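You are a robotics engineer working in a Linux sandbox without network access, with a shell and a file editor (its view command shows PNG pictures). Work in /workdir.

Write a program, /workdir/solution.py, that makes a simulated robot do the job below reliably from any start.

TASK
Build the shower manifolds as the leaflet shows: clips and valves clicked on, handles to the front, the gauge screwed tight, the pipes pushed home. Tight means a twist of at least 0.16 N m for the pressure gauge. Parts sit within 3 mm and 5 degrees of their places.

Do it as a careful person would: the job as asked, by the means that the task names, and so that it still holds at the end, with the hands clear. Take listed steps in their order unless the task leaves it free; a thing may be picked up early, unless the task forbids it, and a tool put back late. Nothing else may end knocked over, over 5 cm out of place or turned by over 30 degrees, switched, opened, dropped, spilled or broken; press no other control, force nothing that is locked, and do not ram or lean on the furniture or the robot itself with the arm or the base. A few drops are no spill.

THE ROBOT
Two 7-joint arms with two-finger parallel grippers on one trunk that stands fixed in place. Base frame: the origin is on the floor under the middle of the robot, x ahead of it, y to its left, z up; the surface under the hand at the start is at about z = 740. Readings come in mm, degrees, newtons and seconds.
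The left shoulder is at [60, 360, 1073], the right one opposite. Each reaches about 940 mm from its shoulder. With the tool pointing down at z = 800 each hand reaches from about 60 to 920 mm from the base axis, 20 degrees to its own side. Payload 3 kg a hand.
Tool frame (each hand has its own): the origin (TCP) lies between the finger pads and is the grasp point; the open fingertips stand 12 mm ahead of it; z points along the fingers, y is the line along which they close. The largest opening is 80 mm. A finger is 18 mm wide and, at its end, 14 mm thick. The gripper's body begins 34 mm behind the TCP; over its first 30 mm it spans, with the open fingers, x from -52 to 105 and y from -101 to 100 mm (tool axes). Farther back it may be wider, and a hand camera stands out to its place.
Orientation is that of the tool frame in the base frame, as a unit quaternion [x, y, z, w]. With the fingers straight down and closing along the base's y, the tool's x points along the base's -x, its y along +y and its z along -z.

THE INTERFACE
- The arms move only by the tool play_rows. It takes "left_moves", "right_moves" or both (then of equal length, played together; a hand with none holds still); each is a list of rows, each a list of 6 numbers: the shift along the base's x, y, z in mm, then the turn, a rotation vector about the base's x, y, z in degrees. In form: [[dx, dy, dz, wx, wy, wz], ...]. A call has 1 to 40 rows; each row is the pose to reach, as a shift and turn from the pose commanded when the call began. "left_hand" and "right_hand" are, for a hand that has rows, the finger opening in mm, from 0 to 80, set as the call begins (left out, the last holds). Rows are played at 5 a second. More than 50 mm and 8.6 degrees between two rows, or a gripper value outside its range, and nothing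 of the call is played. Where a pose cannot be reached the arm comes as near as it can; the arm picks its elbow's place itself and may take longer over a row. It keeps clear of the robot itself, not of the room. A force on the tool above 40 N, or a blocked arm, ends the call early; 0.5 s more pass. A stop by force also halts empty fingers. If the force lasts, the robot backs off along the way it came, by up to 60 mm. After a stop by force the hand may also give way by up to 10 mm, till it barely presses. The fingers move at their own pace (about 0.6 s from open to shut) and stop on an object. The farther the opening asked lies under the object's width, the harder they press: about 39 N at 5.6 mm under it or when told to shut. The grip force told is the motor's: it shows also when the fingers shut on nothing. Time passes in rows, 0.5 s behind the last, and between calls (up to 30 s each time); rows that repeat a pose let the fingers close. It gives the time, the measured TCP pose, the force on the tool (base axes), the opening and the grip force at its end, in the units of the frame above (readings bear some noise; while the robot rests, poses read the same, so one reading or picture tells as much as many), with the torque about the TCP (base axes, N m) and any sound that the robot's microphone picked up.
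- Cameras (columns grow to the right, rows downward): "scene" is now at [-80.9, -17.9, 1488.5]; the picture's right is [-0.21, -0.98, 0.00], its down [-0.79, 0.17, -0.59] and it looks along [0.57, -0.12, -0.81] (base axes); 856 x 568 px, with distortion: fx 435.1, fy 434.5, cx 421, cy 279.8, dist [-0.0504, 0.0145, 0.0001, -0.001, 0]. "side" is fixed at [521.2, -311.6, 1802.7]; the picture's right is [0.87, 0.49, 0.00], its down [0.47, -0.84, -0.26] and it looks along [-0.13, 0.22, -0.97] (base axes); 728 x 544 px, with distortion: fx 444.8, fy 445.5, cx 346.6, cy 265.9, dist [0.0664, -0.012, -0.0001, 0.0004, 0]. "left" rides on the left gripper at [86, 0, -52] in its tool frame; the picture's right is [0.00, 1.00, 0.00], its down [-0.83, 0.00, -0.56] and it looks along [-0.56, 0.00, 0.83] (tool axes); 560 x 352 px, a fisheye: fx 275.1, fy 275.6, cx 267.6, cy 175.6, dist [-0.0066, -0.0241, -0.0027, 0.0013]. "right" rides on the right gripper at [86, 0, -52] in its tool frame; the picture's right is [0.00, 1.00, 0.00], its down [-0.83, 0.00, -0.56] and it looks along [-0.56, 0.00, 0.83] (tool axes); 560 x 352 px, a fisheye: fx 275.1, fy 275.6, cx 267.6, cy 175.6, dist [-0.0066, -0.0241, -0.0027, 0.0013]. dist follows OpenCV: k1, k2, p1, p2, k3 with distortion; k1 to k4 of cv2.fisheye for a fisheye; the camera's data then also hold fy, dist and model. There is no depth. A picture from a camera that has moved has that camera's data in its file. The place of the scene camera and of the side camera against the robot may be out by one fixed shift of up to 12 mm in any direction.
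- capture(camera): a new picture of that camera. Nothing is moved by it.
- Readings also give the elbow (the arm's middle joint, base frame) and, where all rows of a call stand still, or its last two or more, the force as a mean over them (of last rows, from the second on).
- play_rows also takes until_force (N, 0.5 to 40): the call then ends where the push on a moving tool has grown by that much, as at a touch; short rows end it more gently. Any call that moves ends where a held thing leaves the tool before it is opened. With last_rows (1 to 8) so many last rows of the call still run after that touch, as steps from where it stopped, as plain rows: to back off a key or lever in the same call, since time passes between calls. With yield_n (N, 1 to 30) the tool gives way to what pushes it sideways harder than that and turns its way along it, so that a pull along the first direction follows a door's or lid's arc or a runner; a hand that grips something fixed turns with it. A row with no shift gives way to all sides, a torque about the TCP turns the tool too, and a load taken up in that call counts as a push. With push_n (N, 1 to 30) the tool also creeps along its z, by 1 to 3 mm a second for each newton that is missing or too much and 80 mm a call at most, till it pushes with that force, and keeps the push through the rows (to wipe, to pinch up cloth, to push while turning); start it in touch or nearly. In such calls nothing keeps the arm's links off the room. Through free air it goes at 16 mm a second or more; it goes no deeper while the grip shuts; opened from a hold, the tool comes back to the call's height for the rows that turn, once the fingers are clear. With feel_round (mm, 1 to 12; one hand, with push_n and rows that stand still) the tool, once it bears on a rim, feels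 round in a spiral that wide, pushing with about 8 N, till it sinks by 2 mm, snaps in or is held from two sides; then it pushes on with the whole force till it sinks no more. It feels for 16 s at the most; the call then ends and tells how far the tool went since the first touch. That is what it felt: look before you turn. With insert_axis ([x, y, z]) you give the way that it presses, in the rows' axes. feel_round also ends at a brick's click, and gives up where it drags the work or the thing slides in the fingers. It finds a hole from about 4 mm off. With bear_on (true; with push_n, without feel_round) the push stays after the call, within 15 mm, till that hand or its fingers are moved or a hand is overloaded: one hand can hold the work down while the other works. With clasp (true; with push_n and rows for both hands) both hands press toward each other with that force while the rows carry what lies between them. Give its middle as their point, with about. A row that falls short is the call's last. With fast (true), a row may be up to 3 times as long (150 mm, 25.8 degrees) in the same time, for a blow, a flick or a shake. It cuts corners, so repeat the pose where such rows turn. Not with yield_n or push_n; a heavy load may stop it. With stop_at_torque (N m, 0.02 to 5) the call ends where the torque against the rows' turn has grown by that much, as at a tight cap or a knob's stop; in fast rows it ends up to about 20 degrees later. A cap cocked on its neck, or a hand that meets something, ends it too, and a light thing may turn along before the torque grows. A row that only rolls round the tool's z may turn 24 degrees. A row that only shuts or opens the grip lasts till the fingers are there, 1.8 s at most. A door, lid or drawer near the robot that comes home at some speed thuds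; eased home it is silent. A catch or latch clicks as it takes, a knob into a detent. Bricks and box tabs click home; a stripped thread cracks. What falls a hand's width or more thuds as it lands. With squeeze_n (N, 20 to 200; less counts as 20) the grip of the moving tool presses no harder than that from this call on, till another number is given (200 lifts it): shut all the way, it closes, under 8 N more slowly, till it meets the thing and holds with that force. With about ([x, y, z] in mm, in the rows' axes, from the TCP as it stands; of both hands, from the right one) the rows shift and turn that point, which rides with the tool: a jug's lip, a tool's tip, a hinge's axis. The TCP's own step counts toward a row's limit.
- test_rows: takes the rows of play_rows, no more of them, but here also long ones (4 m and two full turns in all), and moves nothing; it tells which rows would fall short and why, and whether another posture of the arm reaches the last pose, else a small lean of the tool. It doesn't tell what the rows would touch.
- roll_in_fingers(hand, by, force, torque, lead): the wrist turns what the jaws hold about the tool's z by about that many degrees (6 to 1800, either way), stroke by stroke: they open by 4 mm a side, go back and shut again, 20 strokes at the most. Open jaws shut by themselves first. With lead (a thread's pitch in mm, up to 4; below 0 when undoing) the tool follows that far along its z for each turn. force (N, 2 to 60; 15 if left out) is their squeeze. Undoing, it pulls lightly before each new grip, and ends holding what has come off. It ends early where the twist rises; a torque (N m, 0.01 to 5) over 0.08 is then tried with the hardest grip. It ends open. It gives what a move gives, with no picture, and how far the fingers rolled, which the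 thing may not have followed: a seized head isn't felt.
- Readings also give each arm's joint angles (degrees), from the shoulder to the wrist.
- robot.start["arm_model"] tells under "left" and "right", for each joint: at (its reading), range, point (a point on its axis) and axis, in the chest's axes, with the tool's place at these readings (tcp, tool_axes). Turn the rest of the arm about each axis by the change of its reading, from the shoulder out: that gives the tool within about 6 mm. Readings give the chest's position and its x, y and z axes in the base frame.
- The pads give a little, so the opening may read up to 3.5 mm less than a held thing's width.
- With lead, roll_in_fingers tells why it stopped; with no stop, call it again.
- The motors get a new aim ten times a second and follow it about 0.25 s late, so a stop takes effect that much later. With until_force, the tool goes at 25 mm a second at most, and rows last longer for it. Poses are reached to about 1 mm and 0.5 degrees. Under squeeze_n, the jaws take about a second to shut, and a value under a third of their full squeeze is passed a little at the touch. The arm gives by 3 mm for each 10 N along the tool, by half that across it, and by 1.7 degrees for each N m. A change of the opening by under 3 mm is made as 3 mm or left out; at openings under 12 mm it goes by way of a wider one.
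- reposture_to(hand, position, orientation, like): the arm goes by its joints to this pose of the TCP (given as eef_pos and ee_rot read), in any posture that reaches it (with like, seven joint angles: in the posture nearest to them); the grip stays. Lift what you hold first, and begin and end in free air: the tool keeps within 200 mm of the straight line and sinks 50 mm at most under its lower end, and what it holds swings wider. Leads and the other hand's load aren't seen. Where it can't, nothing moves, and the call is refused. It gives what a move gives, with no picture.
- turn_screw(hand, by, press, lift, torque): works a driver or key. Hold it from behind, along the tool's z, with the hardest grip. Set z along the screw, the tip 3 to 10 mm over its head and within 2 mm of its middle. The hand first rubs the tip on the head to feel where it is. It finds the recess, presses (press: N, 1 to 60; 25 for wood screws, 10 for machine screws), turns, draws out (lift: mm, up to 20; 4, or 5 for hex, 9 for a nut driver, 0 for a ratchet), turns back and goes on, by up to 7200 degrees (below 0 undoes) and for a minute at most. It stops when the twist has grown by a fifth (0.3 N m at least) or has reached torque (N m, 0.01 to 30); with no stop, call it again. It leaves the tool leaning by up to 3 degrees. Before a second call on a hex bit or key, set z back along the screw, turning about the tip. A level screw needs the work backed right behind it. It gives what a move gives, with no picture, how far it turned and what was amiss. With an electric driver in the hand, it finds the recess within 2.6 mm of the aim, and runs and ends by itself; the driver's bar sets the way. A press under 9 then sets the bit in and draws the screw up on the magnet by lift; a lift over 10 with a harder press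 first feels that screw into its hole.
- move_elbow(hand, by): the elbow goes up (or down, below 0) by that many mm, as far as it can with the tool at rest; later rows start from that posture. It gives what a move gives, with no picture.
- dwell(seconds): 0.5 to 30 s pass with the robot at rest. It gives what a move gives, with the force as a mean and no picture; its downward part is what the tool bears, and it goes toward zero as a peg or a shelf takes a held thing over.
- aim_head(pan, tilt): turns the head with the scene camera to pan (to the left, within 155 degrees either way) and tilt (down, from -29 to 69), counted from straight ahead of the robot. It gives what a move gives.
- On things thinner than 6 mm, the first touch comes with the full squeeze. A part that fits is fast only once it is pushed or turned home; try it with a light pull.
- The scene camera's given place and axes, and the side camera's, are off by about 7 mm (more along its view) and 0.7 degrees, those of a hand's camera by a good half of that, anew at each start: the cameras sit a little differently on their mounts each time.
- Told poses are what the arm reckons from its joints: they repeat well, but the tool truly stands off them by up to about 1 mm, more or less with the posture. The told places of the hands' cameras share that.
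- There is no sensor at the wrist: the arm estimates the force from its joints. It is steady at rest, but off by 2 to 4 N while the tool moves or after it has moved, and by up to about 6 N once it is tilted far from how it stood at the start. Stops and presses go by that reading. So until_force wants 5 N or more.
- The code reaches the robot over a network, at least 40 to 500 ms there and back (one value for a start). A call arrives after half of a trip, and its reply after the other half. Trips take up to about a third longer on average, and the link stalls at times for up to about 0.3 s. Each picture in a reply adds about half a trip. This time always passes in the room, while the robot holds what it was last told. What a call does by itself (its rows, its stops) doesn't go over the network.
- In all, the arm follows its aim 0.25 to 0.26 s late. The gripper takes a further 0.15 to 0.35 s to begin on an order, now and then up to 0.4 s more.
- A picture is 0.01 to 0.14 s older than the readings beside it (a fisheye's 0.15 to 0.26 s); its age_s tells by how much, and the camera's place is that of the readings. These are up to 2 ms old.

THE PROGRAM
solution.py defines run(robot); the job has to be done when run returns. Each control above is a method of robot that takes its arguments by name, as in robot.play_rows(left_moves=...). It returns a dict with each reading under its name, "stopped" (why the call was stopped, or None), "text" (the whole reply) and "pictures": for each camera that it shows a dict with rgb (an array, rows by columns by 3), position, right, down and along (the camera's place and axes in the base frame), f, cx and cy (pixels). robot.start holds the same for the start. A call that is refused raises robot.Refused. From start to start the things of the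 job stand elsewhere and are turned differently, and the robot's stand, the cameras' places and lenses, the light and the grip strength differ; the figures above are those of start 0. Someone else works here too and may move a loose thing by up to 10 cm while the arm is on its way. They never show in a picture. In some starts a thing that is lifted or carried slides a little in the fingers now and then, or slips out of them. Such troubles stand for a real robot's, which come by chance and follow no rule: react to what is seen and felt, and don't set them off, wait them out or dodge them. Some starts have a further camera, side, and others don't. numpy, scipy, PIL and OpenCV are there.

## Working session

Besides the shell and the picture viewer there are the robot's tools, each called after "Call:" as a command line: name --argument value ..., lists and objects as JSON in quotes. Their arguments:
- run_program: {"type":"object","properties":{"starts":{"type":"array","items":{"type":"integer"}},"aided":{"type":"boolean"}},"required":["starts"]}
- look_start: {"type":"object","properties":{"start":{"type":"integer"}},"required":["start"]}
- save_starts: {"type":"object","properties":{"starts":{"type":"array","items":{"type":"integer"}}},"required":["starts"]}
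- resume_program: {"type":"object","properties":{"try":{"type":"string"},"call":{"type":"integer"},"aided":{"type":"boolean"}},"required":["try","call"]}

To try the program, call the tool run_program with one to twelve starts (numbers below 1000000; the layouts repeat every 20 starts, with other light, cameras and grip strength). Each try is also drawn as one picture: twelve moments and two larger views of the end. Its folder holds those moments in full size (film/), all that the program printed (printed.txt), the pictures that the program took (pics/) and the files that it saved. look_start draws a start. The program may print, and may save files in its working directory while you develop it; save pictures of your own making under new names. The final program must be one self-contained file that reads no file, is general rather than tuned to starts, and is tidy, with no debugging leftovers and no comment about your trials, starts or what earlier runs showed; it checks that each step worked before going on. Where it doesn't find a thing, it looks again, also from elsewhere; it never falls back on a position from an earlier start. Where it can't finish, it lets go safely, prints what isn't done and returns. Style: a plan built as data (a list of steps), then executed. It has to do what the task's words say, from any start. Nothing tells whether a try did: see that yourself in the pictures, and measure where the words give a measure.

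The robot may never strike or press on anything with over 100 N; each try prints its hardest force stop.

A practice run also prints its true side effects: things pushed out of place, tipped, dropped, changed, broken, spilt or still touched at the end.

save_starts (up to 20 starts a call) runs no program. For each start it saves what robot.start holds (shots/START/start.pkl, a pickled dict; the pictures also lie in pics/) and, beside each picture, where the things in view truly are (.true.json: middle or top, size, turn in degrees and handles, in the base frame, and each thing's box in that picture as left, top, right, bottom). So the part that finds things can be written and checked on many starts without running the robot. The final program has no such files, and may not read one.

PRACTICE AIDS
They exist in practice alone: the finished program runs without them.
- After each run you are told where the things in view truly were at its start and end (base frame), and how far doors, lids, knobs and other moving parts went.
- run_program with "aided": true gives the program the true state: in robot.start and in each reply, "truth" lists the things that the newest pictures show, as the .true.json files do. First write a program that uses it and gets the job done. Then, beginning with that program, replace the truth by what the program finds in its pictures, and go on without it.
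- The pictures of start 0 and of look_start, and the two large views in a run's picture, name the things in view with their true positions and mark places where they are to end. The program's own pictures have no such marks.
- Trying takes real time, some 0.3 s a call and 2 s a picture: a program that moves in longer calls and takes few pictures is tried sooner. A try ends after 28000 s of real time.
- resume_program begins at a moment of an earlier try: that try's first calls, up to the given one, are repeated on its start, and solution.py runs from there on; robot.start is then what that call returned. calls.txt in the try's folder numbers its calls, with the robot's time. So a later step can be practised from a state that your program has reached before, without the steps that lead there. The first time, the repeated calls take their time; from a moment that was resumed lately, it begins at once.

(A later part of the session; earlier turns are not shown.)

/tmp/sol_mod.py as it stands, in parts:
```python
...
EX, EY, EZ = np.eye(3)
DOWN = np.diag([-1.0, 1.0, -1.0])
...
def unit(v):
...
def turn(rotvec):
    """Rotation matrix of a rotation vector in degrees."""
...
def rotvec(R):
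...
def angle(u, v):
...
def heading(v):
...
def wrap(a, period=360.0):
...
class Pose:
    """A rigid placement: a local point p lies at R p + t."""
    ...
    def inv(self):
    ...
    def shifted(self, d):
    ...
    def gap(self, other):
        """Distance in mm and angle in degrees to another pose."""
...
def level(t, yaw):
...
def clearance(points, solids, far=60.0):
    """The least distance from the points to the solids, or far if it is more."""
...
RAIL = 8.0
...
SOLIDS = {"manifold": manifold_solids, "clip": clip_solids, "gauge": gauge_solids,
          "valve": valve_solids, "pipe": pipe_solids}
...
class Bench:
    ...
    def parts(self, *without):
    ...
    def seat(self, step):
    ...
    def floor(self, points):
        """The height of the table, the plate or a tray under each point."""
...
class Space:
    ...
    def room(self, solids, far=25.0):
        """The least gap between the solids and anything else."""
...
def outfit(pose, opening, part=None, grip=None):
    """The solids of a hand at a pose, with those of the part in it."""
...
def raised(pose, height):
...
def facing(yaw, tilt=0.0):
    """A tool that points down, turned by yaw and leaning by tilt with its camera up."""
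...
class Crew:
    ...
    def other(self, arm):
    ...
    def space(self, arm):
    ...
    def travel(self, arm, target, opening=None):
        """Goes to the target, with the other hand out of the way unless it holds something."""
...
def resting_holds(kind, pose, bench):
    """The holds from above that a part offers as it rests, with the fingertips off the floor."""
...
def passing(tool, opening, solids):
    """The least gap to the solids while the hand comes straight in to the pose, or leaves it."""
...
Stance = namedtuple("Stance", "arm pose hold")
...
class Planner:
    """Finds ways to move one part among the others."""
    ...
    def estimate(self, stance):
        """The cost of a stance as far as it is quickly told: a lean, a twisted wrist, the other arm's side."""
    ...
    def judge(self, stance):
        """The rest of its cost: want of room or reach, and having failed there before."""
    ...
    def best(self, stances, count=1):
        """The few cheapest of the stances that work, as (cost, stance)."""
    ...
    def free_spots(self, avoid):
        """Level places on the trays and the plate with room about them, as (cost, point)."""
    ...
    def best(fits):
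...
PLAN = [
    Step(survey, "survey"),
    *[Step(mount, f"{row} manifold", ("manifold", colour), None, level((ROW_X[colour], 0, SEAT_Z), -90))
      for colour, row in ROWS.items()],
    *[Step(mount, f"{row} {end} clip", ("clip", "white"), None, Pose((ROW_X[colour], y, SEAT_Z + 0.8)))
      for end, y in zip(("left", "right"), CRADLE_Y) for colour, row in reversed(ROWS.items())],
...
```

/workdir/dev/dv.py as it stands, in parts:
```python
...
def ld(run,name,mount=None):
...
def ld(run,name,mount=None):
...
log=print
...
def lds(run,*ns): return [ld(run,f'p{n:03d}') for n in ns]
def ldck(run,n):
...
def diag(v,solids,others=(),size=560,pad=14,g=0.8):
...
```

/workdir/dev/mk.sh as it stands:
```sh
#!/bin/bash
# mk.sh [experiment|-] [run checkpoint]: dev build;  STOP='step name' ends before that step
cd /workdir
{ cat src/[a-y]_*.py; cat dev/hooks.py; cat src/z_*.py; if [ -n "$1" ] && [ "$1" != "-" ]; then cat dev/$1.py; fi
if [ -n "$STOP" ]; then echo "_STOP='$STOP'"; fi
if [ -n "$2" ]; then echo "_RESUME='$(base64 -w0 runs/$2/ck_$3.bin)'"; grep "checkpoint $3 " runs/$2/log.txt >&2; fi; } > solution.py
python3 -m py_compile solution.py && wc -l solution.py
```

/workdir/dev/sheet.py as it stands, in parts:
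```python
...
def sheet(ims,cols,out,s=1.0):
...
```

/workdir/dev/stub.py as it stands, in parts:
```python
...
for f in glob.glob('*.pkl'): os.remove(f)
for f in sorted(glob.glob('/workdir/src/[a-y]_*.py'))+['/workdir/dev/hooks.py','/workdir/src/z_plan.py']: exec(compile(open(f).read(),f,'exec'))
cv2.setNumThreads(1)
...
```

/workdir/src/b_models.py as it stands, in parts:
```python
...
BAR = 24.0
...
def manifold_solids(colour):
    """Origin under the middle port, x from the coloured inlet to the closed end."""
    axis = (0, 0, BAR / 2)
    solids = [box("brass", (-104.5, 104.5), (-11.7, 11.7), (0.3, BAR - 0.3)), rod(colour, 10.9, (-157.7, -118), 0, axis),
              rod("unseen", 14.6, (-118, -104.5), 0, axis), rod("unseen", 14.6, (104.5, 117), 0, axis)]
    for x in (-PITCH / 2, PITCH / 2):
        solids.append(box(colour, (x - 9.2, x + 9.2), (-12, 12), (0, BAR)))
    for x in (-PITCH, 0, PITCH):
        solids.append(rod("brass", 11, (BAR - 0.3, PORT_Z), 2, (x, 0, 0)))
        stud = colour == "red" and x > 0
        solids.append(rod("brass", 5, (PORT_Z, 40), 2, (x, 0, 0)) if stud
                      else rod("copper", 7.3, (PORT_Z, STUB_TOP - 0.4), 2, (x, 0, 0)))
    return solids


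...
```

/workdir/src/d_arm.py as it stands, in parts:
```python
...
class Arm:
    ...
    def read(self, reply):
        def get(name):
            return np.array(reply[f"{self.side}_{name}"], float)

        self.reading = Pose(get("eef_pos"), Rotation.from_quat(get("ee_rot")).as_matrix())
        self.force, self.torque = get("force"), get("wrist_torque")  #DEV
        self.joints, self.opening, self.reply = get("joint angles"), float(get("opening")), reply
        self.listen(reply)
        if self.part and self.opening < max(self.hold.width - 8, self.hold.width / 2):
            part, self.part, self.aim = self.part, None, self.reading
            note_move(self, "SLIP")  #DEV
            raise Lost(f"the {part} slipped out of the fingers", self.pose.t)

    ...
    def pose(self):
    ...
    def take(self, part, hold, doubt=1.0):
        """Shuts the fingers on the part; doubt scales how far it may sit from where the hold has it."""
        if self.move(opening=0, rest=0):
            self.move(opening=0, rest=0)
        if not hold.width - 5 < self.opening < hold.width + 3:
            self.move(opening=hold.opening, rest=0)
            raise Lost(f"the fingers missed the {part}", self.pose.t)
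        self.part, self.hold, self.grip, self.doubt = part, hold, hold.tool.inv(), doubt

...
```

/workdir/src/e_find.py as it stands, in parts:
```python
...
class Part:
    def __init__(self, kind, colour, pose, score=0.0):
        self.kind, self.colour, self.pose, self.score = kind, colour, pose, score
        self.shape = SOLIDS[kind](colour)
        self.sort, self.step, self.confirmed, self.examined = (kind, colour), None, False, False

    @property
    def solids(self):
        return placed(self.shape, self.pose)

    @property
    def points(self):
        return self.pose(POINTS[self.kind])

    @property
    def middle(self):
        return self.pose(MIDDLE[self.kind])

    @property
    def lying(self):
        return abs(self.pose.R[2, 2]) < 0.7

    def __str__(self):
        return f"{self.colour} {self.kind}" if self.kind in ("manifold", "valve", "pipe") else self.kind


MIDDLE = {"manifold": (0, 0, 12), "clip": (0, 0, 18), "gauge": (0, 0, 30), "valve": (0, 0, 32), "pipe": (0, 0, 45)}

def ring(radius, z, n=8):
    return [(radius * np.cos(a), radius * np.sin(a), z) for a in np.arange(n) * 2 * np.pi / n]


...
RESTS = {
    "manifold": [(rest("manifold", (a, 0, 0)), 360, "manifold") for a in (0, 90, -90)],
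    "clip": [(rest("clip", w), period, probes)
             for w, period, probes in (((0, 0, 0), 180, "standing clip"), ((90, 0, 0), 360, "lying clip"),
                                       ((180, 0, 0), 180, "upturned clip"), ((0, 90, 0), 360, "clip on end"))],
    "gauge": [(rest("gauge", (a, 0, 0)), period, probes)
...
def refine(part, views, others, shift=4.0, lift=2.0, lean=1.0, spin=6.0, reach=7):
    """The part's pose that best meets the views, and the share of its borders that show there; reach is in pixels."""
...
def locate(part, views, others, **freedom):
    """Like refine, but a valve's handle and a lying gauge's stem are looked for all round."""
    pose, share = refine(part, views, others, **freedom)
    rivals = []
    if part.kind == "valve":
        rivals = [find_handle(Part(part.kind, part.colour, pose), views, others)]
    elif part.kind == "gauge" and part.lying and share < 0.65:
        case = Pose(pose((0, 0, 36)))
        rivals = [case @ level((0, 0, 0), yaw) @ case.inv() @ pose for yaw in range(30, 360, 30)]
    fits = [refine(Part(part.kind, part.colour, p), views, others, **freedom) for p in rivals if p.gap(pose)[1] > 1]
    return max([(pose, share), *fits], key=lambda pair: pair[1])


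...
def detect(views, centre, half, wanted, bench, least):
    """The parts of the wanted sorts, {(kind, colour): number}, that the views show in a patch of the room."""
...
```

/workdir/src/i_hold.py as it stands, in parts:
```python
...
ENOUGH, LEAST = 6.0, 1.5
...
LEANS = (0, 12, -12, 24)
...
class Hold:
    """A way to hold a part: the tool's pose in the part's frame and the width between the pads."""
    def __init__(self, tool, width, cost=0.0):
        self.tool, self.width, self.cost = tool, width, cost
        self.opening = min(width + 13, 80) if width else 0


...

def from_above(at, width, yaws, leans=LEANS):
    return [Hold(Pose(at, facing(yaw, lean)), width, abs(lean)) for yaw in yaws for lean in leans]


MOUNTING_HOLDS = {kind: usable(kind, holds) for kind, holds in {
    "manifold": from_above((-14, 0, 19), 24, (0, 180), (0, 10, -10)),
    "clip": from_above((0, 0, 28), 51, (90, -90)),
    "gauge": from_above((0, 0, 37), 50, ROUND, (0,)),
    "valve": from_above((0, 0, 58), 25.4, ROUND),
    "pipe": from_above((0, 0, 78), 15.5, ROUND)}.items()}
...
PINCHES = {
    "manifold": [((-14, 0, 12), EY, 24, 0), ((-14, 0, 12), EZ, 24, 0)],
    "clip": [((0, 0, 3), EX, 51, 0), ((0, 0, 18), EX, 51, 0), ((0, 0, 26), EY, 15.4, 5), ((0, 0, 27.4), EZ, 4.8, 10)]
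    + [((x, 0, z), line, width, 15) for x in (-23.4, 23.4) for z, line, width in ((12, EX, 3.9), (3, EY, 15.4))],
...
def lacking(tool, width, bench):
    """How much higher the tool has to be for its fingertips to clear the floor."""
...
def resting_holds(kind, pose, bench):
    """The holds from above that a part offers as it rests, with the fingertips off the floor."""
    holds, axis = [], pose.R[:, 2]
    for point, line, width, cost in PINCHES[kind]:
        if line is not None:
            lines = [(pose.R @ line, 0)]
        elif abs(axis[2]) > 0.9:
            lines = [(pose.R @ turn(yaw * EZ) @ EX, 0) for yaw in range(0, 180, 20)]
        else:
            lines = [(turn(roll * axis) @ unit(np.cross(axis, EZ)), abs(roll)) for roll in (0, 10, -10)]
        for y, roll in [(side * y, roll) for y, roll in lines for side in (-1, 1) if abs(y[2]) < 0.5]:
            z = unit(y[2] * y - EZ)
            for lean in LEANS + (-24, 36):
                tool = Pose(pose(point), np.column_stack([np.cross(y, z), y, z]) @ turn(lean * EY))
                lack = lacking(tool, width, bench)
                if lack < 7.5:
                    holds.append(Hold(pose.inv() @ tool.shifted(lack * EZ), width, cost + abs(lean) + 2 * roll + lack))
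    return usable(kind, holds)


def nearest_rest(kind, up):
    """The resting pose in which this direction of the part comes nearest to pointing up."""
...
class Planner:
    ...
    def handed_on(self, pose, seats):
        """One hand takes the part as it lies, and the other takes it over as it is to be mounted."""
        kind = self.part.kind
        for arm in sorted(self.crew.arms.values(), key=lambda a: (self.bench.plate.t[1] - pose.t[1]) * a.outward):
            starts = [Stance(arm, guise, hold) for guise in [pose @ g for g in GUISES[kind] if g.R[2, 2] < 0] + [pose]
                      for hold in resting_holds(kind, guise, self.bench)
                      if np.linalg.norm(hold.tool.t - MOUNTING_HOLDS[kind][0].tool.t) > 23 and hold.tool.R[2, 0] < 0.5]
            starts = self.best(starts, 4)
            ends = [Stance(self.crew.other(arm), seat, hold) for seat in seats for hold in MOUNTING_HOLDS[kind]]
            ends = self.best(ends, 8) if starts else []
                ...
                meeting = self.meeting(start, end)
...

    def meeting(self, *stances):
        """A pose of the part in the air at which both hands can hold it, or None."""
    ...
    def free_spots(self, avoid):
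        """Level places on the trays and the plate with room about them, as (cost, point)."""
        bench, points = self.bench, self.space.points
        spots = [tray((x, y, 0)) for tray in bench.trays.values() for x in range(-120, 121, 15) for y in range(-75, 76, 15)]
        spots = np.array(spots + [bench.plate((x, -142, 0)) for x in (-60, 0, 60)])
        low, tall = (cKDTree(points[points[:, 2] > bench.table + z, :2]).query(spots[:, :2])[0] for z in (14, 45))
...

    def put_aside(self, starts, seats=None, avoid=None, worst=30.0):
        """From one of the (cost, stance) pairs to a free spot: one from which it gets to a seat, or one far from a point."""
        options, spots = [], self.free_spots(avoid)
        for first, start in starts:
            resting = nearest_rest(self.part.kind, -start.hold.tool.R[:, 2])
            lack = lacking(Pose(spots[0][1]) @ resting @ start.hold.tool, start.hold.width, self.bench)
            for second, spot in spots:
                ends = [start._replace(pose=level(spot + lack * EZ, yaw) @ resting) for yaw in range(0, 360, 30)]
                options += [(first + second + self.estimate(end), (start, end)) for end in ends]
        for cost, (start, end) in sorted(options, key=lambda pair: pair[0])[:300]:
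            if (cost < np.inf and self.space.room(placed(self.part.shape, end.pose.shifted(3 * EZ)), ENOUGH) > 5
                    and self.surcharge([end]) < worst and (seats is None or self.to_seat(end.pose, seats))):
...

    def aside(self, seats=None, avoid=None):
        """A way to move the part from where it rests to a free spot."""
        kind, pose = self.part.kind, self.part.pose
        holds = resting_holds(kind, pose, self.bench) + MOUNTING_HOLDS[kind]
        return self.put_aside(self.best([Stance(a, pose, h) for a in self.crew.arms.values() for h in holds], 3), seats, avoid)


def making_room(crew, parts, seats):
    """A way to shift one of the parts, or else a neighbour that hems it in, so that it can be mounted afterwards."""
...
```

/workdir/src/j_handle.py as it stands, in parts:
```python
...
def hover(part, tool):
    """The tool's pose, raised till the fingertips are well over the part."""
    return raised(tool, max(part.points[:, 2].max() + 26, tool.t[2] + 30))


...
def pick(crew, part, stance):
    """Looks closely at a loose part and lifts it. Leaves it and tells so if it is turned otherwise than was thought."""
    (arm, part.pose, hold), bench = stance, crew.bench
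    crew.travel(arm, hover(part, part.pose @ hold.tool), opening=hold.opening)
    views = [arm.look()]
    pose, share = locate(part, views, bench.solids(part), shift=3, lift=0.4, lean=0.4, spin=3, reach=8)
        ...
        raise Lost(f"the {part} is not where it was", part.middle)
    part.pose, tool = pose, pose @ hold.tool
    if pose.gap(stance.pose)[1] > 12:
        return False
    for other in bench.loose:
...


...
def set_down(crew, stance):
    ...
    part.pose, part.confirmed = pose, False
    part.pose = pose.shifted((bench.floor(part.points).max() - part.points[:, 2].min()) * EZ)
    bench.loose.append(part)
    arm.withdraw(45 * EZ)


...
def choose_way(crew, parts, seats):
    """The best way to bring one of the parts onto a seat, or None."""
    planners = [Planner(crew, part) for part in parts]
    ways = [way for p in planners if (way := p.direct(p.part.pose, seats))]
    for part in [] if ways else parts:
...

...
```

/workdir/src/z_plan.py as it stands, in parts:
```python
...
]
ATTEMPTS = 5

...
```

View /workdir/v/b1.png

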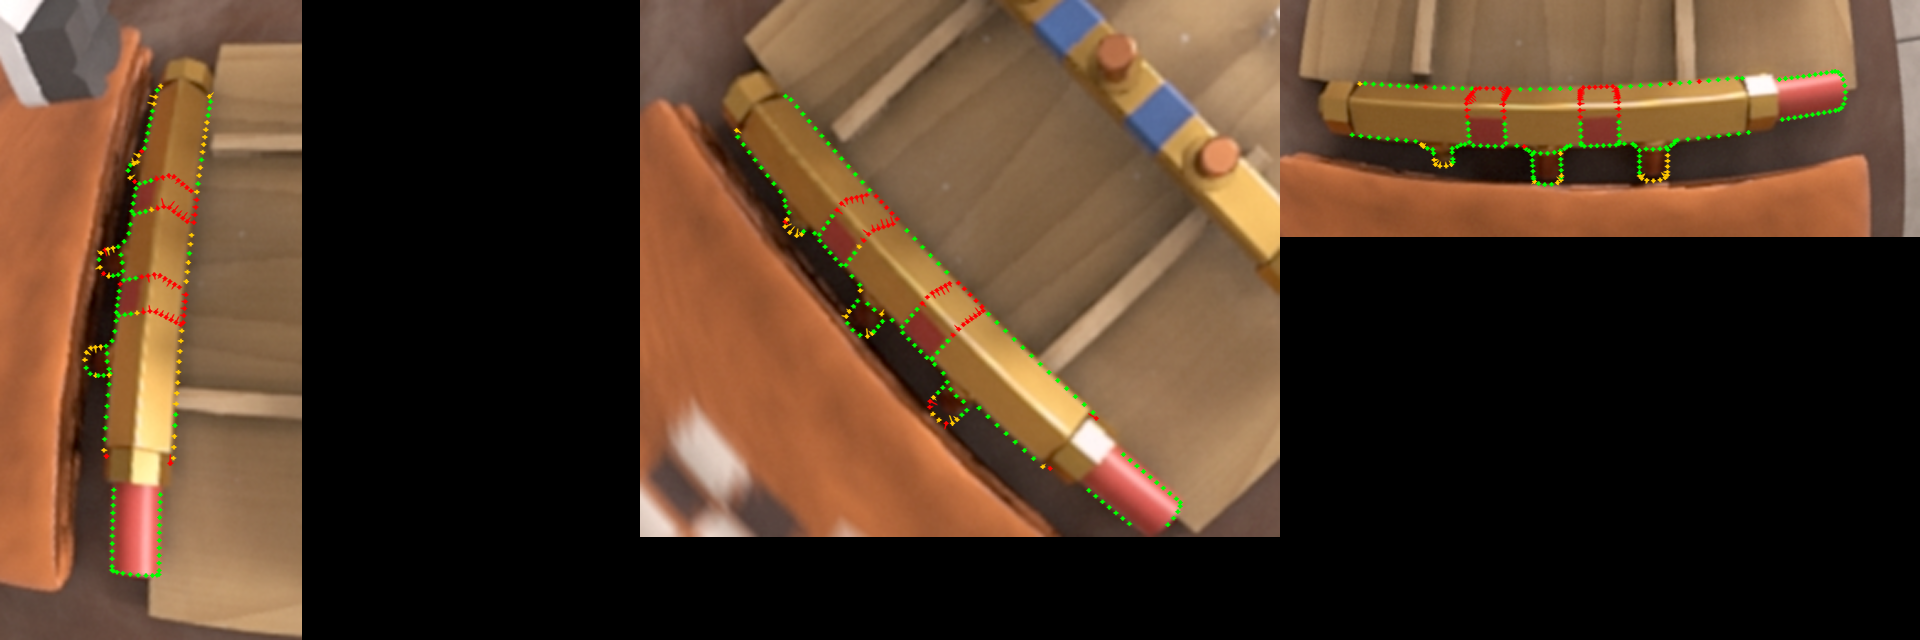

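```bash
cd /workdir; python3 - <<'E'
def sub(p,old,new,n=1):
    s=open(p).read(); assert s.count(old)>=1,(p,old); open(p,'w').write(s.replace(old,new))
sub('src/b_models.py','(-12, 12), (0, BAR)))','(-12, 12), (0.6, BAR)))')
sub('src/i_hold.py','''        self.opening = min(width + 13, 80) if width else 0
''','''        self.opening, self.narrowest = min(width + 13, 80) if width else 0, max(width - 8, width / 2)
''')
sub('src/d_arm.py','self.opening < max(self.hold.width - 8, self.hold.width / 2):','self.opening < self.hold.narrowest:')
sub('src/d_arm.py','if not hold.width - 5 < self.opening < hold.width + 3:','if not hold.narrowest < self.opening < hold.width + 3:')
sub('src/i_hold.py','''def from_above(at, width, yaws, leans=LEANS):
    return [Hold(Pose(at, facing(yaw, lean)), width, abs(lean)) for yaw in yaws for lean in leans]
''','''def from_above(at, width, yaws, leans=LEANS, cost=0.0):
    return [Hold(Pose(at, facing(yaw, lean)), width, cost + abs(lean)) for yaw in yaws for lean in leans]
''')
sub('src/i_hold.py','''    "manifold": from_above((-14, 0, 19), 24, (0, 180), (0, 10, -10)),
''','''    "manifold": from_above((-14, 0, 19), 24, (0, 180), (0, 10, -10)) + from_above((12, 0, 19), 24, (0, 180), (10, -10), 5),
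''')
sub('src/i_hold.py','''    "manifold": [((-14, 0, 12), EY, 24, 0), ((-14, 0, 12), EZ, 24, 0)],
''','''    "manifold": [((-27.5, 0, 12), line, 30.5, 0) for line in (EY, EZ)],
''')
sub('src/i_hold.py','''                      if np.linalg.norm(hold.tool.t - MOUNTING_HOLDS[kind][0].tool.t) > 23 and hold.tool.R[2, 0] < 0.5]''',
'''                      if np.linalg.norm(hold.tool.t - MOUNTING_HOLDS[kind][-1].tool.t) > 23 and hold.tool.R[2, 0] < 0.5]''')
sub('src/i_hold.py','''        kind, pose = self.part.kind, self.part.pose
''','''        kind, pose = self.part.kind, self.part.squared
''')
sub('src/e_find.py','''    def __str__(self):
        return f"{self.colour}''','''    @property
    def squared(self):
        """The pose; for a manifold rolled about its bar till a face is up."""
        if self.kind != "manifold":
            return self.pose
        roll = wrap(np.degrees(np.arctan2(self.pose.R[2, 1], self.pose.R[2, 2])), 90)
        return self.pose @ Pose(MIDDLE[self.kind], turn(-roll * EX)) @ Pose(MIDDLE[self.kind]).inv()

    def __str__(self):
        return f"{self.colour}''')
sub('src/j_handle.py','''    (arm, part.pose, hold), bench = stance, crew.bench
    crew.travel(arm, hover(part, part.pose @ hold.tool), opening=hold.opening)
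''','''    (arm, guise, hold), thought, bench = stance, part.pose, crew.bench
    crew.travel(arm, hover(part, guise @ hold.tool), opening=hold.opening)
''')
sub('src/j_handle.py','''    part.pose, tool = pose, pose @ hold.tool
    if pose.gap(stance.pose)[1] > 12:
''','''    part.pose, tool = pose, pose @ thought.inv() @ guise @ hold.tool
    if pose.gap(thought)[1] > 12:
''')
E
cat > /tmp/b1.py <<'E'
exec(open('dev/dv.py').read())
import time
crew=ldck('024_start217',3); vs=lds('024_start217',21,22,23); b=crew.bench
m=[p for p in b.loose if p.sort==('manifold','red')][0]; b.loose.remove(m)
t=time.time()
m,=detect(vs,(500,250),(210,210),Counter({('manifold','red'):1}),b,0.6); b.loose.append(m)
print(m.score,m.middle,m.pose.R[:,2],angle(m.pose.R[:,2],EZ),m.squared.R[:,2],time.time()-t)
sheet([diag(v,m.solids,b.solids(m),pad=40,size=640) for v in vs],3,'/workdir/v/b1.png')
step=PLAN[1]; seats=[b.seat(step)]
def show(w):
    if not w: print('none'); return
    print(round(w.cost),w.part,w.start.arm.side,w.start.hold.tool.t,rotvec(w.start.hold.tool.R),round(w.start.hold.cost),'->',w.end.arm.side,w.end.pose.t,rotvec(w.end.pose.R),w.end.hold.tool.t,rotvec(w.end.hold.tool.R),w.meeting and (w.meeting.t,rotvec(w.meeting.R)))
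t=time.time(); w=choose_way(crew,[m],seats); show(w); print(time.time()-t)
t=time.time(); w=making_room(crew,[m],seats); show(w); print(time.time()-t)
m.pose=w.end.pose
t=time.time(); w=choose_way(crew,[m],seats); show(w); print(time.time()-t)
E
python3 /tmp/b1.py
```

```text
0.6867469879518072 [508.28 325.72 762.65] [-0.03  0.94 -0.35] 110.4137440389135 [-0.02  1.    0.  ] 1.9328064918518066
none
0.38264012336730957
74 blue manifold left [12.  0. 19.] [  -0. -170.   -0.] 15 -> left [ 440.52 -253.82  748.22] [  0.   0. -30.] [12.  0. 19.] [  -0. -170.   -0.] None
2.006564140319824
56 red manifold right [12.  0. 19.] [  -0. -170.   -0.] 15 -> right [ 555.41 -111.73  759.62] [ -0.02   0.15 -89.94] [12.  0. 19.] [  -0. -170.   -0.] None
0.0558629035949707
```

```bash
cd /workdir; cat > /tmp/b2.py <<'E'
exec(open('dev/dv.py').read())
import time
crew=ldck('024_start217',3); vs=lds('024_start217',21,22,23); b=crew.bench
m=[p for p in b.loose if p.sort==('manifold','red')][0]; b.loose.remove(m)
m,=detect(vs,(500,250),(210,210),Counter({('manifold','red'):1}),b,0.6); b.loose.append(m)
for roll in (0,6,12,18):
    p=Part('manifold','red',m.pose@Pose((0,0,12),turn(-roll*EX))@Pose((0,0,-12)))
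    pose,s=refine(p,vs,b.solids(m),lift=3.,lean=6.); print(roll,round(s,2),angle(pose.R[:,2],EZ),pose((0,0,12)))
P=Planner(crew,m); pose=m.squared
hs=resting_holds('manifold',pose,b)
for h in hs:
    s=Stance(crew.arms['left'],pose,h); tool=pose@h.tool
    print(h.tool.t,rotvec(tool.R@DOWN.T),round(h.cost),round(P.estimate(s),1),round(P.space.room(outfit(tool,h.opening),6),1),P.judge(s))
print(P.free_spots(None))
print(b.clutter[b.clutter[:,1]>150].min(0),b.clutter[b.clutter[:,1]>150].max(0))
for p in b.loose: print(p,p.middle)
E
python3 /tmp/b2.py
```

```text
0 0.68 114.08514656212785 [508.36 325.8  762.48]
6 0.76 126.10517473248667 [508.47 326.49 762.9 ]
12 0.77 126.23090466673159 [508.48 326.49 762.9 ]
18 0.76 126.8197918730972 [508.47 326.52 762.85]
[-27.54  -1.08  12.  ] [  -0.      0.   -178.65] 1 24.9 4.5 9.00000000000341
[-27.6   -2.68  12.  ] [  18.67    0.22 -177.68] 15 38.5 4.4 9.689292270254782
[-27.6   -2.68  12.  ] [ -18.67   -0.22 -177.68] 15 38.5 4.4 9.689292270254782
[-27.63  -3.7   12.  ] [  37.15    0.44 -174.77] 28 51.5 4.3 10.927288968720006
[-27.54  -1.08  12.  ] [0.   0.   1.35] 1 2.4 4.5 9.00000000000341
[-27.6   -2.68  12.  ] [-0.14 12.    1.35] 15 16.0 4.4 9.689292270254782
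[-27.63  -3.7   12.  ] [-0.28 24.    1.33] 28 29.0 4.3 10.479573556301148
[-27.65  -4.07  12.  ] [-0.42 36.    1.31] 61 62.5 4.1 11.336304773754136
[(np.float64(18.58550137679061), array([505.37, 276.95, 751.72])), (np.float64(21.87144373339453), array([370.39, 279.31, 751.72])), (np.float64(32.370319768306324), array([ 500.52, -253.76,  745.51])), (np.float64(40.79481352811722), array([ 560.52, -253.71,  745.4 ])), (np.float64(43.435171553232934), array([ 440.52, -253.82,  745.62])), (np.float64(48.53183984665603), array([474.85, 247.48, 751.72])), (np.float64(49.60355996222191), array([610.35, 275.12, 751.72])), (np.float64(51.351893740803504), array([534.84, 246.43, 751.72])), (np.float64(58.658248822279745), array([ 604.37, -518.86,  751.72])), (np.float64(62.681170549949755), array([399.86, 248.79, 751.72])), (np.float64(63.16905140916663), array([ 574.9 , -488.34,  751.72])), (np.float64(64.21584747391714), array([488.28, 157.23, 751.72]))]
[634.02 155.43 754.72] [892.02 431.43 904.72]
blue pipe [ 532.4  -368.33  796.62]
red pipe [ 607.2  -369.31  796.77]
blue pipe [ 531.49 -443.27  796.6 ]
gauge [ 455.79 -516.94  781.77]
red pipe [ 606.25 -444.1   796.7 ]
red valve [ 456.66 -442.32  783.43]
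red valve [ 457.46 -367.26  783.51]
blue valve [ 377.63 -366.47  783.56]
blue pipe [ 530.59 -518.01  796.69]
blue valve [ 375.94 -516.07  783.43]
blue valve [ 374.76 -469.5   764.38]
clip [541.24 140.6  758.72]
clip [445.82 123.73 769.53]
clip [365.88 125.85 769.34]
clip [605.93 119.3  769.27]
blue manifold [502.81 199.16 773.05]
red manifold [508.28 325.72 762.65]
```

```bash
cd /workdir; python3 - <<'E'
def sub(p,old,new,n=1):
    s=open(p).read(); assert s.count(old)>=1,(p,old); open(p,'w').write(s.replace(old,new))
sub('src/e_find.py','''        if self.kind != "manifold":
            return self.pose
        roll = wrap(np.degrees(np.arctan2(self.pose.R[2, 1], self.pose.R[2, 2])), 90)
        return self.pose @ Pose(MIDDLE[self.kind], turn(-roll * EX)) @ Pose(MIDDLE[self.kind]).inv()
''','''        return rolled(self.pose, wrap(heading(self.pose.R[2, 1:]), 90)) if self.kind == "manifold" else self.pose
''')
sub('src/e_find.py','''def ring(radius''','''def rolled(pose, roll):
    """A manifold's pose, rolled about its bar."""
    bar = Pose(MIDDLE["manifold"])
    return pose @ bar @ Pose(R=turn(roll * EX)) @ bar.inv()


def ring(radius''')
sub('src/e_find.py','''    """Like refine, but a valve's handle and a lying gauge's stem are looked for all round."""''','''    """Like refine, but what stands out from a part (a handle, a stem, the ports) is looked for at other turns too."""''')
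sub('src/e_find.py','''    fits = [refine(Part(''','''    elif part.kind == "manifold" and 0.3 < share < 0.65:
        rivals = [rolled(pose, roll) for roll in (-30, 30)]
    fits = [refine(Part(''')
E
cat > /tmp/b2.py <<'E'
exec(open('dev/dv.py').read())
import time
crew=ldck('024_start217',3); vs=lds('024_start217',21,22,23); b=crew.bench
m=[p for p in b.loose if p.sort==('manifold','red')][0]; b.loose.remove(m)
m,=detect(vs,(500,250),(210,210),Counter({('manifold','red'):1}),b,0.6); b.loose.append(m)
print(m.score,angle(m.pose.R[:,2],EZ),m.squared.R[:,2])
step=PLAN[1]; seats=[b.seat(step)]
tray=b.trays['left']
for yaw in (0,180):
  for r in (1,2):
    m.pose=tray@level((14,75,8),yaw)@RESTS['manifold'][r][0]
    P=Planner(crew,m); kind='manifold'; pose=m.pose
    arm=crew.arms['left']
    starts=[Stance(arm,pose,hold) for hold in resting_holds(kind,pose,b)]
    starts=P.best(starts,4)
    ends=P.best([Stance(crew.other(arm), seat, hold) for seat in seats for hold in MOUNTING_HOLDS[kind]],8)
    print('yaw',yaw,'rest',r)
    for c,s in starts:
        row=[]
        for c2,e in ends:
            g=min(passing(a.tool,a.opening,outfit(h.tool,h.width)) for a,h in ((s.hold,e.hold),(e.hold,s.hold)))
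            row.append(f"{g:5.1f}{'*' if g>=3 and P.meeting(s,e) else ' '}")
        print('  ',round(c),s.hold.tool.t,s.hold.tool.R[:,2],s.hold.tool.R[:,0].round(),' '.join(row))
for c,e in ends: print(round(c),e.hold.tool.t,e.hold.tool.R[:,2],e.hold.tool.R[:,0].round())
E
python3 /tmp/b2.py
```

```text
0.7740112994350282 125.90124710459112 [-0.03  1.   -0.  ]
yaw 0 rest 1
yaw 0 rest 2
yaw 180 rest 1
   39 [-27.5   0.   12. ] [ 0.21 -0.98 -0.  ] [ 1.  0. -0.] -21.8  -21.8  -21.9    6.0*   6.0* -11.6  -13.8  -13.8 
   87 [-27.5   0.   12. ] [ 0.21 -0.98 -0.  ] [-1. -0.  0.] -21.8  -21.8  -21.9    6.0*   6.0* -11.6  -13.8  -13.8 
yaw 180 rest 2
   39 [-27.5   0.   12. ] [ 0.21  0.98 -0.  ] [ 1. -0. -0.] -21.8  -21.8  -21.9    6.0*   6.0* -11.6  -13.8  -13.8 
   87 [-27.5   0.   12. ] [ 0.21  0.98 -0.  ] [-1.  0.  0.] -21.8  -21.8  -21.9    6.0*   6.0* -11.6  -13.8  -13.8 
3 [-14.   0.  19.] [ 0.  0. -1.] [ 1. -0.  0.]
10 [-14.   0.  19.] [ 0.  0. -1.] [-1.  0.  0.]
13 [-14.   0.  19.] [ 0.17 -0.   -0.98] [ 1. -0.  0.]
18 [12.  0. 19.] [-0.17  0.   -0.98] [ 1. -0. -0.]
25 [12.  0. 19.] [-0.17  0.   -0.98] [-1.  0.  0.]
30 [12.  0. 19.] [ 0.17 -0.   -0.98] [ 1. -0.  0.]
34 [-14.   0.  19.] [-0.17  0.   -0.98] [-1.  0.  0.]
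37 [-14.   0.  19.] [-0.17  0.   -0.98] [ 1. -0. -0.]
```

```bash
cd /workdir; cat > /tmp/b3.py <<'E'
exec(open('dev/dv.py').read())
crew=ldck('024_start217',3); b=crew.bench
m=[p for p in b.loose if p.sort==('manifold','red')][0]
tray=b.trays['left']
for yaw in (0,180):
    m.pose=tray@level((14,75,8),yaw)@RESTS['manifold'][1][0]
    P=Planner(crew,m); pose=m.pose; print(m.middle)
    for h in resting_holds('manifold',pose,b):
        s=Stance(crew.arms['left'],pose,h); tool=pose@h.tool
        near=[round(clearance(P.space.points,[x],20),1) for x in outfit(tool,h.opening)]
        print(tool.t,rotvec(tool.R@DOWN.T),round(h.cost),round(P.estimate(s),1),round(P.space.room(outfit(tool,h.opening),6),1),round(P.judge(s),1),near)
E
python3 /tmp/b3.py
```

```text
[504.37 276.97 774.32]
[476.87 277.45 774.32] [-0.  0. -1.] 0 1.2 -0.3 inf [20, 17.7, 11.9, 20, -0.3, 20, 20, 20, 20]
[476.87 277.45 774.32] [ 0.1 12.  -1. ] 12 13.2 -4.6 inf [20, 17.7, 10.4, 20, -4.6, 20, 20, 20, 20]
[476.87 277.45 774.32] [ -0.1 -12.   -1. ] 36 37.2 -4.5 inf [20, 17.7, 10.3, 20, -4.5, 20, 20, 20, 20]
[476.87 277.45 774.32] [ 0.21 24.   -0.99] 24 25.2 -9.0 inf [20, 17.8, 9.3, 20, -9.0, 20, 20, 20, 20]
[476.87 277.45 774.32] [  0.   0. 179.] 0 24.6 -0.3 inf [11.9, 20, 20, 17.7, -0.3, 20, 20, 20, 20]
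[476.87 277.45 774.32] [-18.71   0.16 178.02] 12 36.6 -4.5 inf [10.3, 20, 20, 17.7, -4.5, 20, 20, 20, 20]
[476.87 277.45 774.32] [ 18.71  -0.16 178.02] 38 62.5 -4.6 inf [10.4, 20, 20, 17.7, -4.6, 20, 20, 20, 20]
[476.87 277.45 774.32] [-37.22   0.32 175.11] 24 48.6 -9.0 inf [9.3, 20, 20, 17.7, -9.0, 20, 20, 20, 20]
[504.37 276.97 774.32]
[531.87 276.49 774.32] [ -0.  -0. 179.] 0 24.6 -0.4 inf [11.9, 20, 20, 18.2, -0.4, 20, 20, 20, 20]
[531.87 276.49 774.32] [-18.71   0.16 178.02] 12 36.6 -4.8 inf [10.3, 20, 20, 18.2, -4.8, 20, 20, 20, 20]
[531.87 276.49 774.32] [ 18.71  -0.16 178.02] 36 60.6 1.7 26.0 [10.4, 20, 20, 18.2, 1.7, 20, 20, 20, 20]
[531.87 276.49 774.32] [-37.22   0.32 175.11] 24 48.6 -9.2 inf [9.4, 20, 20, 18.2, -9.2, 20, 20, 20, 20]
[531.87 276.49 774.32] [ 0. -0. -1.] 0 1.2 -0.4 inf [20, 18.2, 11.9, 20, -0.4, 20, 20, 20, 20]
[531.87 276.49 774.32] [ 0.1 12.  -1. ] 12 13.2 1.7 26.0 [20, 18.2, 10.4, 20, 1.7, 20, 20, 20, 20]
[531.87 276.49 774.32] [ -0.1 -12.   -1. ] 38 39.1 -4.8 inf [20, 18.2, 10.3, 20, -4.8, 20, 20, 20, 20]
[531.87 276.49 774.32] [ 0.21 24.   -0.99] 24 25.2 -3.7 inf [20, 18.2, 9.4, 20, -3.7, 20, 20, 20, 20]
```

```bash
cd /workdir; cat > /tmp/sub.py <<'E'
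def sub(p,old,new):
    s=open('/workdir/'+p).read(); assert s.count(old)==1,(p,s.count(old),old); open('/workdir/'+p,'w').write(s.replace(old,new))
E
python3 - <<'E'
exec(open('/tmp/sub.py').read())
sub('src/i_hold.py','''    "manifold": [((-27.5, 0, 12), line, 30.5, 0) for line in (EY, EZ)],
''','''    "manifold": [((-27.5, y, z), line, 30.5, 0) for y, z, line in ((0, 18, EY), (0, 6, EY), (-6, 12, EZ), (6, 12, EZ))],
''')
sub('src/i_hold.py','''        """Level places on the trays and the plate with room about them, as (cost, point)."""
        bench, points = self.bench, self.space.points
        spots = [tray((x, y, 0)) for tray in bench.trays.values() for x in range(-120, 121, 15) for y in range(-75, 76, 15)]
''','''        """Level places on the trays and the plate with room about them, as (cost, point). A manifold goes on the rails."""
        bench, points = self.bench, self.space.points
        spots = [tray((x, y, 0)) for tray in bench.trays.values() for x in range(-120, 121, 15) for y in range(-75, 76, 15)]
        if self.part.kind == "manifold" and "left" in bench.trays:
            spots = [bench.trays["left"]((14, y, RAIL - 2)) for y in range(-15, 76, 15)]
''')
sub('src/i_hold.py','''        options, spots = [], self.free_spots(avoid)
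        for first, start in starts:
            resting = nearest_rest(self.part.kind, -start.hold.tool.R[:, 2])
            lack = lacking(Pose(spots[0][1]) @ resting @ start.hold.tool, start.hold.width, self.bench)
            for second, spot in spots:
                ends = [start._replace(pose=level(spot + lack * EZ, yaw) @ resting) for yaw in range(0, 360, 30)]
''','''        options, spots, yaws = [], self.free_spots(avoid), range(0, 360, 180 if self.part.kind == "manifold" else 30)
        for first, start in starts:
            tool, width = start.hold.tool, start.hold.width
            resting = nearest_rest(self.part.kind, -tool.R[:, 2])
            for second, spot in spots:
                hold = Hold(tool.shifted(lacking(Pose(spot) @ resting @ tool, width, self.bench) * resting.R[2]), width)
                ends = [Stance(start.arm, level(spot, yaw) @ resting, hold) for yaw in yaws]
''')
sub('src/i_hold.py','end.pose.shifted(3 * EZ)), ENOUGH) > 5','end.pose.shifted(6 * EZ)), ENOUGH) > 5')
sub('src/j_handle.py','''    part.pose = pose.shifted((bench.floor(part.points).max() - part.points[:, 2].min()) * EZ)
''','')
E
cat > /tmp/b1.py <<'E'
exec(open('dev/dv.py').read())
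import time
crew=ldck('024_start217',3); vs=lds('024_start217',21,22,23); b=crew.bench
m=[p for p in b.loose if p.sort==('manifold','red')][0]; b.loose.remove(m)
t=time.time()
m,=detect(vs,(500,250),(210,210),Counter({('manifold','red'):1}),b,0.6); b.loose.append(m)
print(m.score,m.middle,m.pose.R[:,2],angle(m.pose.R[:,2],EZ),m.squared.R[:,2],time.time()-t)
step=PLAN[1]; seats=[b.seat(step)]
def show(w):
    if not w: print('none'); return
    print(round(w.cost),w.part,w.start.arm.side,w.start.hold.tool.t,rotvec((w.start.pose@w.start.hold.tool).R@DOWN.T),round(w.start.hold.cost),'->',w.end.arm.side,w.end.pose.t,rotvec(w.end.pose.R),w.end.hold.tool.t,rotvec(w.end.hold.tool.R),w.meeting and (w.meeting.t,rotvec(w.meeting.R)))
t=time.time(); w=choose_way(crew,[m],seats); show(w); print(time.time()-t)
t=time.time(); w=making_room(crew,[m],seats); show(w); print(time.time()-t)
m.pose=w.end.pose
t=time.time(); w=choose_way(crew,[m],seats); show(w); print(time.time()-t)
E
python3 /tmp/b1.py
```

```text
0.7740112994350282 [508.45 326.42 763.26] [-0.04  0.81 -0.59] 125.90124710459112 [-0.03  1.   -0.  ] 2.081160306930542
none
0.0009417533874511719
44 red manifold left [-27.5  -6.   12. ] [-0.    0.    1.57] 0 -> left [504.37 288.97 772.32] [  -0.   -127.28  127.28] [-27.5  -6.   12. ] [  2.08 126.33 126.33] None
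0.4467332363128662
133 red manifold left [-27.5  -6.   12. ] [-0. 12. -0.] 12 -> right [ 555.41 -111.73  759.62] [ -0.02   0.15 -89.94] [12.  0. 19.] [-179.32    0.     15.69] (array([467.96,   8.21, 861.21]), array([  -6.61,   63.18, -152.55]))
0.180037260055542
```

```bash
cd /workdir; cat > dev/e15.py <<'E'

_run=run
def run(robot):
    global dev_start
    crew=dev_start(robot); b=crew.bench
    for p in b.parts(): p.shape=SOLIDS[p.kind](p.colour)
    dev_start=lambda r:crew
    _run(robot)
E
STOP='cold left clip' dev/mk.sh e15 024_start217 3
```

```text
2275 solution.py== checkpoint 3 call 78 picture 23 real 109 cpu 14
```

Call:
resume_program --try "024_start217" --call 78 --aided true

```text
start 217: the program ran to its end; ended at 165 s after 61 calls; force stops 0; side effects: none; picture: runs/025_start217/film.png
truly, at the start (base frame, mm): hot manifold middle [484.0, 283.0, 785.0], turned -2.0 degrees; red pipe tail middle [607.0, -367.0, 797.0], turned -91.0 degrees; red pipe tail middle [606.0, -442.0, 797.0], turned -91.0 degrees; cold manifold middle [481.0, 202.0, 785.0], turned -2.0 degrees; blue pipe tail middle [532.0, -366.0, 797.0], turned -91.0 degrees; blue pipe tail middle [531.0, -441.0, 797.0], turned -91.0 degrees; blue pipe tail middle [531.0, -516.0, 797.0], turned -91.0 degrees; red push-fit valve middle [450.0, -365.0, 784.0], turned -91.0 degrees; red push-fit valve middle [449.0, -440.0, 784.0], turned -91.0 degrees; blue push-fit valve middle [370.0, -364.0, 784.0], turned -91.0 degrees; blue push-fit valve middle [369.0, -473.0, 763.0], turned -118.0 degrees; blue push-fit valve middle [368.0, -514.0, 784.0], turned -91.0 degrees; saddle clip middle [365.0, 128.0, 767.0], turned -92.0 degrees; saddle clip middle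 [445.0, 126.0, 767.0], turned -92.0 degrees; saddle clip middle [543.0, 141.0, 760.0], turned 125.0 degrees; saddle clip middle [605.0, 121.0, 767.0], turned -92.0 degrees
truly, at the end (base frame, mm): hot manifold middle [487.0, 336.0, 760.0], turned 1.0 degrees; red pipe tail middle [607.0, -367.0, 797.0], turned -91.0 degrees; red pipe tail middle [606.0, -442.0, 797.0], turned -91.0 degrees; cold manifold middle [481.0, 202.0, 785.0], turned -2.0 degrees; blue pipe tail middle [532.0, -366.0, 797.0], turned -91.0 degrees; blue pipe tail middle [531.0, -441.0, 797.0], turned -91.0 degrees; blue pipe tail middle [531.0, -516.0, 797.0], turned -91.0 degrees; red push-fit valve middle [450.0, -365.0, 784.0], turned -91.0 degrees; red push-fit valve middle [449.0, -440.0, 784.0], turned -91.0 degrees; blue push-fit valve middle [370.0, -364.0, 784.0], turned -91.0 degrees; blue push-fit valve middle [369.0, -473.0, 763.0], turned -118.0 degrees; blue push-fit valve middle [368.0, -514.0, 784.0], turned -91.0 degrees; saddle clip middle [365.0, 128.0, 767.0], turned -92.0 degrees; saddle clip middle [445.0, 126.0, 767.0], turned -92.0 degrees; saddle clip middle [543.0, 141.0, 760.0], turned 131.0 degrees; saddle clip middle [605.0, 121.0, 767.0], turned -92.0 degrees
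hot manifold: the red manifold is not where it was
hot manifold: the fingers met something on their way to the red manifold
hot manifold: the fingers met something on their way to the red manifold
hot manifold: the fingers met something on their way to the red manifold
hot manifold: the fingers met something on their way to the red manifold
not done: hot manifold, cold manifold, cold left clip, hot left clip, cold right clip, hot right clip, gauge, red valve 1, red valve 2, blue valve 1, blue valve 2, blue valve 3, check before the pipes, red pipe 1, red pipe 2, blue pipe 1, blue pipe 2, blue pipe 3, final check, clearing the hands
```

```bash
cd /workdir; grep -vE "picture|checkpoint" runs/025_start217/log.txt | cut -c1-250 | grep -E "way|pick|found|FORCE|TROUBLE|gone"; python3 - <<'E'
exec(open('dev/dv.py').read())
import re
L=open('runs/025_start217/log.txt').read().split('\n')
ps=[re.search(r'p\d\d\d',L[i-1]).group(0) for i,l in enumerate(L) if l.startswith('  pick')]
print(ps)
sheet([np.ascontiguousarray(ld('025_start217',p).picture['rgb'][::-1,::-1]) for p in ps[:2]],2,'v/b1.png',1.5)
E
```

```text
  way mount red manifold 120 left right [508.3 325.9 762. ] [ 555.4 -111.7  759.6] [467.9 -81.7 921.3]
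  pick red manifold 0.34 [-1.5  0.7  0.1] [-0. -0.  0.] hold [-27.5  -6.   12. ] [  2.7 126.  126. ] 0
!! TROUBLE hot manifold the red manifold is not where it was
  found red manifold [509.  325.7 762.9] [-0.  -0.9 -0.5] 0.75
  way mount red manifold 150 left right [509.  325.7 762.9] [ 555.4 -111.7  759.6] [467.9 -81.7 921.3]
  pick red manifold 0.58 [ 0.1 -0.5  0.3] [-0.4 -0.2  0.1] hold [-27.5  -6.   12. ] [  2.4 126.2 126.2] 0
  [112.7] L at [481.6 327.4 790.4] ypr [-28.6  -0.6   2.4] err [-0.1 -0.  21.2] F [-0.2  0.2  1.4] T [-0.04, 0.29, 0.19] op 43.6 g 0.1 q [ 13  18 -13 144  66  36 -58] {'until_force': 9} stopped in row 5 (left hand): FORCE 
!! TROUBLE hot manifold the fingers met something on their way to the red manifold
  way mount red manifold 207 left right [509.1 325.2 763.2] [ 555.4 -111.7  759.6] [468.  -81.8 961.2]
  pick red manifold 0.56 [ 0.   0.1 -0.2] [-0.3 -0.2  0. ] hold [-27.5  -6.   12. ] [ 14.7 119.8 119.8] 23
  [128.7] L at [481.2 328.2 795.3] ypr [-28.8 -12.2   5.1] err [-0.5  0.6 26.4] F [-0.6  2.3  0.6] T [-0.01, 0.25, 0.1] op 43.6 g 0.1 q [ 14  16 -12 147  89  31 -76] {'until_force': 9} stopped in row 4 (left hand): FORCE 
!! TROUBLE hot manifold the fingers met something on their way to the red manifold
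  way mount red manifold 232 left right [509.1 325.4 762.9] [ 555.4 -111.7  759.6] [468.  -81.8 961.2]
  pick red manifold 0.58 [-0.2  0.2 -0.1] [-0.3 -0.1  0. ] hold [-27.5  -6.   12. ] [ 14.4 120.  120. ] 20
  [144.9] L at [480.8 327.8 795.1] ypr [-28.9 -12.3   5.2] err [-0.7 -0.1 26.4] F [-0.8  0.5  1.3] T [0.07, 0.42, 0.02] op 43.6 g 0.0 q [  8  16  -6 147  88  29 -76] {'until_force': 9} stopped in row 4 (left hand): FORCE 
!! TROUBLE hot manifold the fingers met something on their way to the red manifold
  way mount red manifold 255 left right [508.9 325.6 762.8] [ 555.4 -111.7  759.6] [468.  -81.8 961.2]
  pick red manifold 0.57 [0.2 0.  0.2] [-0.2  0.   0.1] hold [-27.5  -6.3  11.9] [ 14.3 120.1 120.1] 17
  [160.9] L at [481.1 327.9 796.5] ypr [-29.5 -12.1   5.3] err [-0.5 -0.  27.3] F [-0.5  2.1  0.8] T [-0.09, 0.37, 0.02] op 43.6 g 0.1 q [  4  16  -2 147  87  29 -76] {'until_force': 9} stopped in row 4 (left hand): FORCE 
!! TROUBLE hot manifold the fingers met something on their way to the red manifold
['p024', 'p028', 'p032', 'p036', 'p040']
```

View /workdir/v/b1.png

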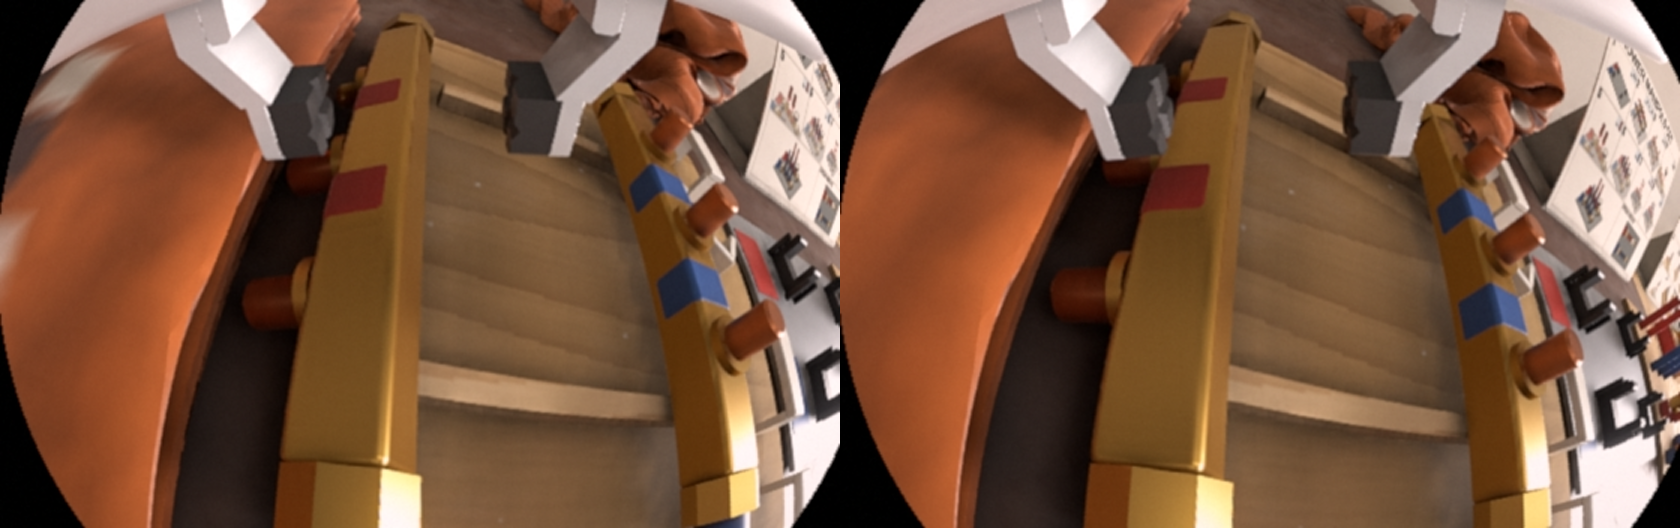

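```bash
cd /workdir; python3 - <<'E'
exec(open('/tmp/sub.py').read())
sub('src/j_handle.py','''    """The tool's pose, raised till the fingertips are well over the part."""
    return raised(tool, max(part.points[:, 2].max() + 26, tool.t[2] + 30))
''','''    """The tool's pose, drawn up along the pads till the fingertips are well over the part."""
    up = EZ - tool.R[2, 1] * tool.R[:, 1]
    return tool.shifted(up / up[2] * max(part.points[:, 2].max() + 26 - tool.t[2], 30))
''')
sub('src/j_handle.py','''    planners = [Planner(crew, part) for part in parts]
''','''    planners = [Planner(crew, part) for part in parts if part.pose.gap(part.squared)[1] < 12]
''')
sub('src/i_hold.py','''            lines = [(pose.R @ line, 0)]
        elif abs(axis[2]) > 0.9:
            lines = [(pose.R @ turn(yaw * EZ) @ EX, 0) for yaw in range(0, 180, 20)]
        else:
            lines = [(turn(roll * axis) @ unit(np.cross(axis, EZ)), abs(roll)) for roll in (0, 10, -10)]
        for y, roll in [(side * y, roll) for y, roll in lines for side in (-1, 1) if abs(y[2]) < 0.5]:
            z = unit(y[2] * y - EZ)
''','''            lines = [pose.R @ line]
        elif abs(axis[2]) > 0.9:
            lines = [pose.R @ turn(yaw * EZ) @ EX for yaw in range(0, 180, 20)]
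        else:
            lines = [turn(roll * axis) @ unit(np.cross(axis, EZ)) for roll in (0, 10, -10)]
        for y in [side * y for y in lines for side in (-1, 1) if abs(y[2]) < 0.5]:
            z, roll = unit(y[2] * y - EZ), abs(90 - angle(y, EZ))
''')
sub('src/z_plan.py','ATTEMPTS = 5','ATTEMPTS = 8')
E
STOP='cold left clip' dev/mk.sh e15 024_start217 3
```

```text
2276 solution.py== checkpoint 3 call 78 picture 23 real 109 cpu 14
```

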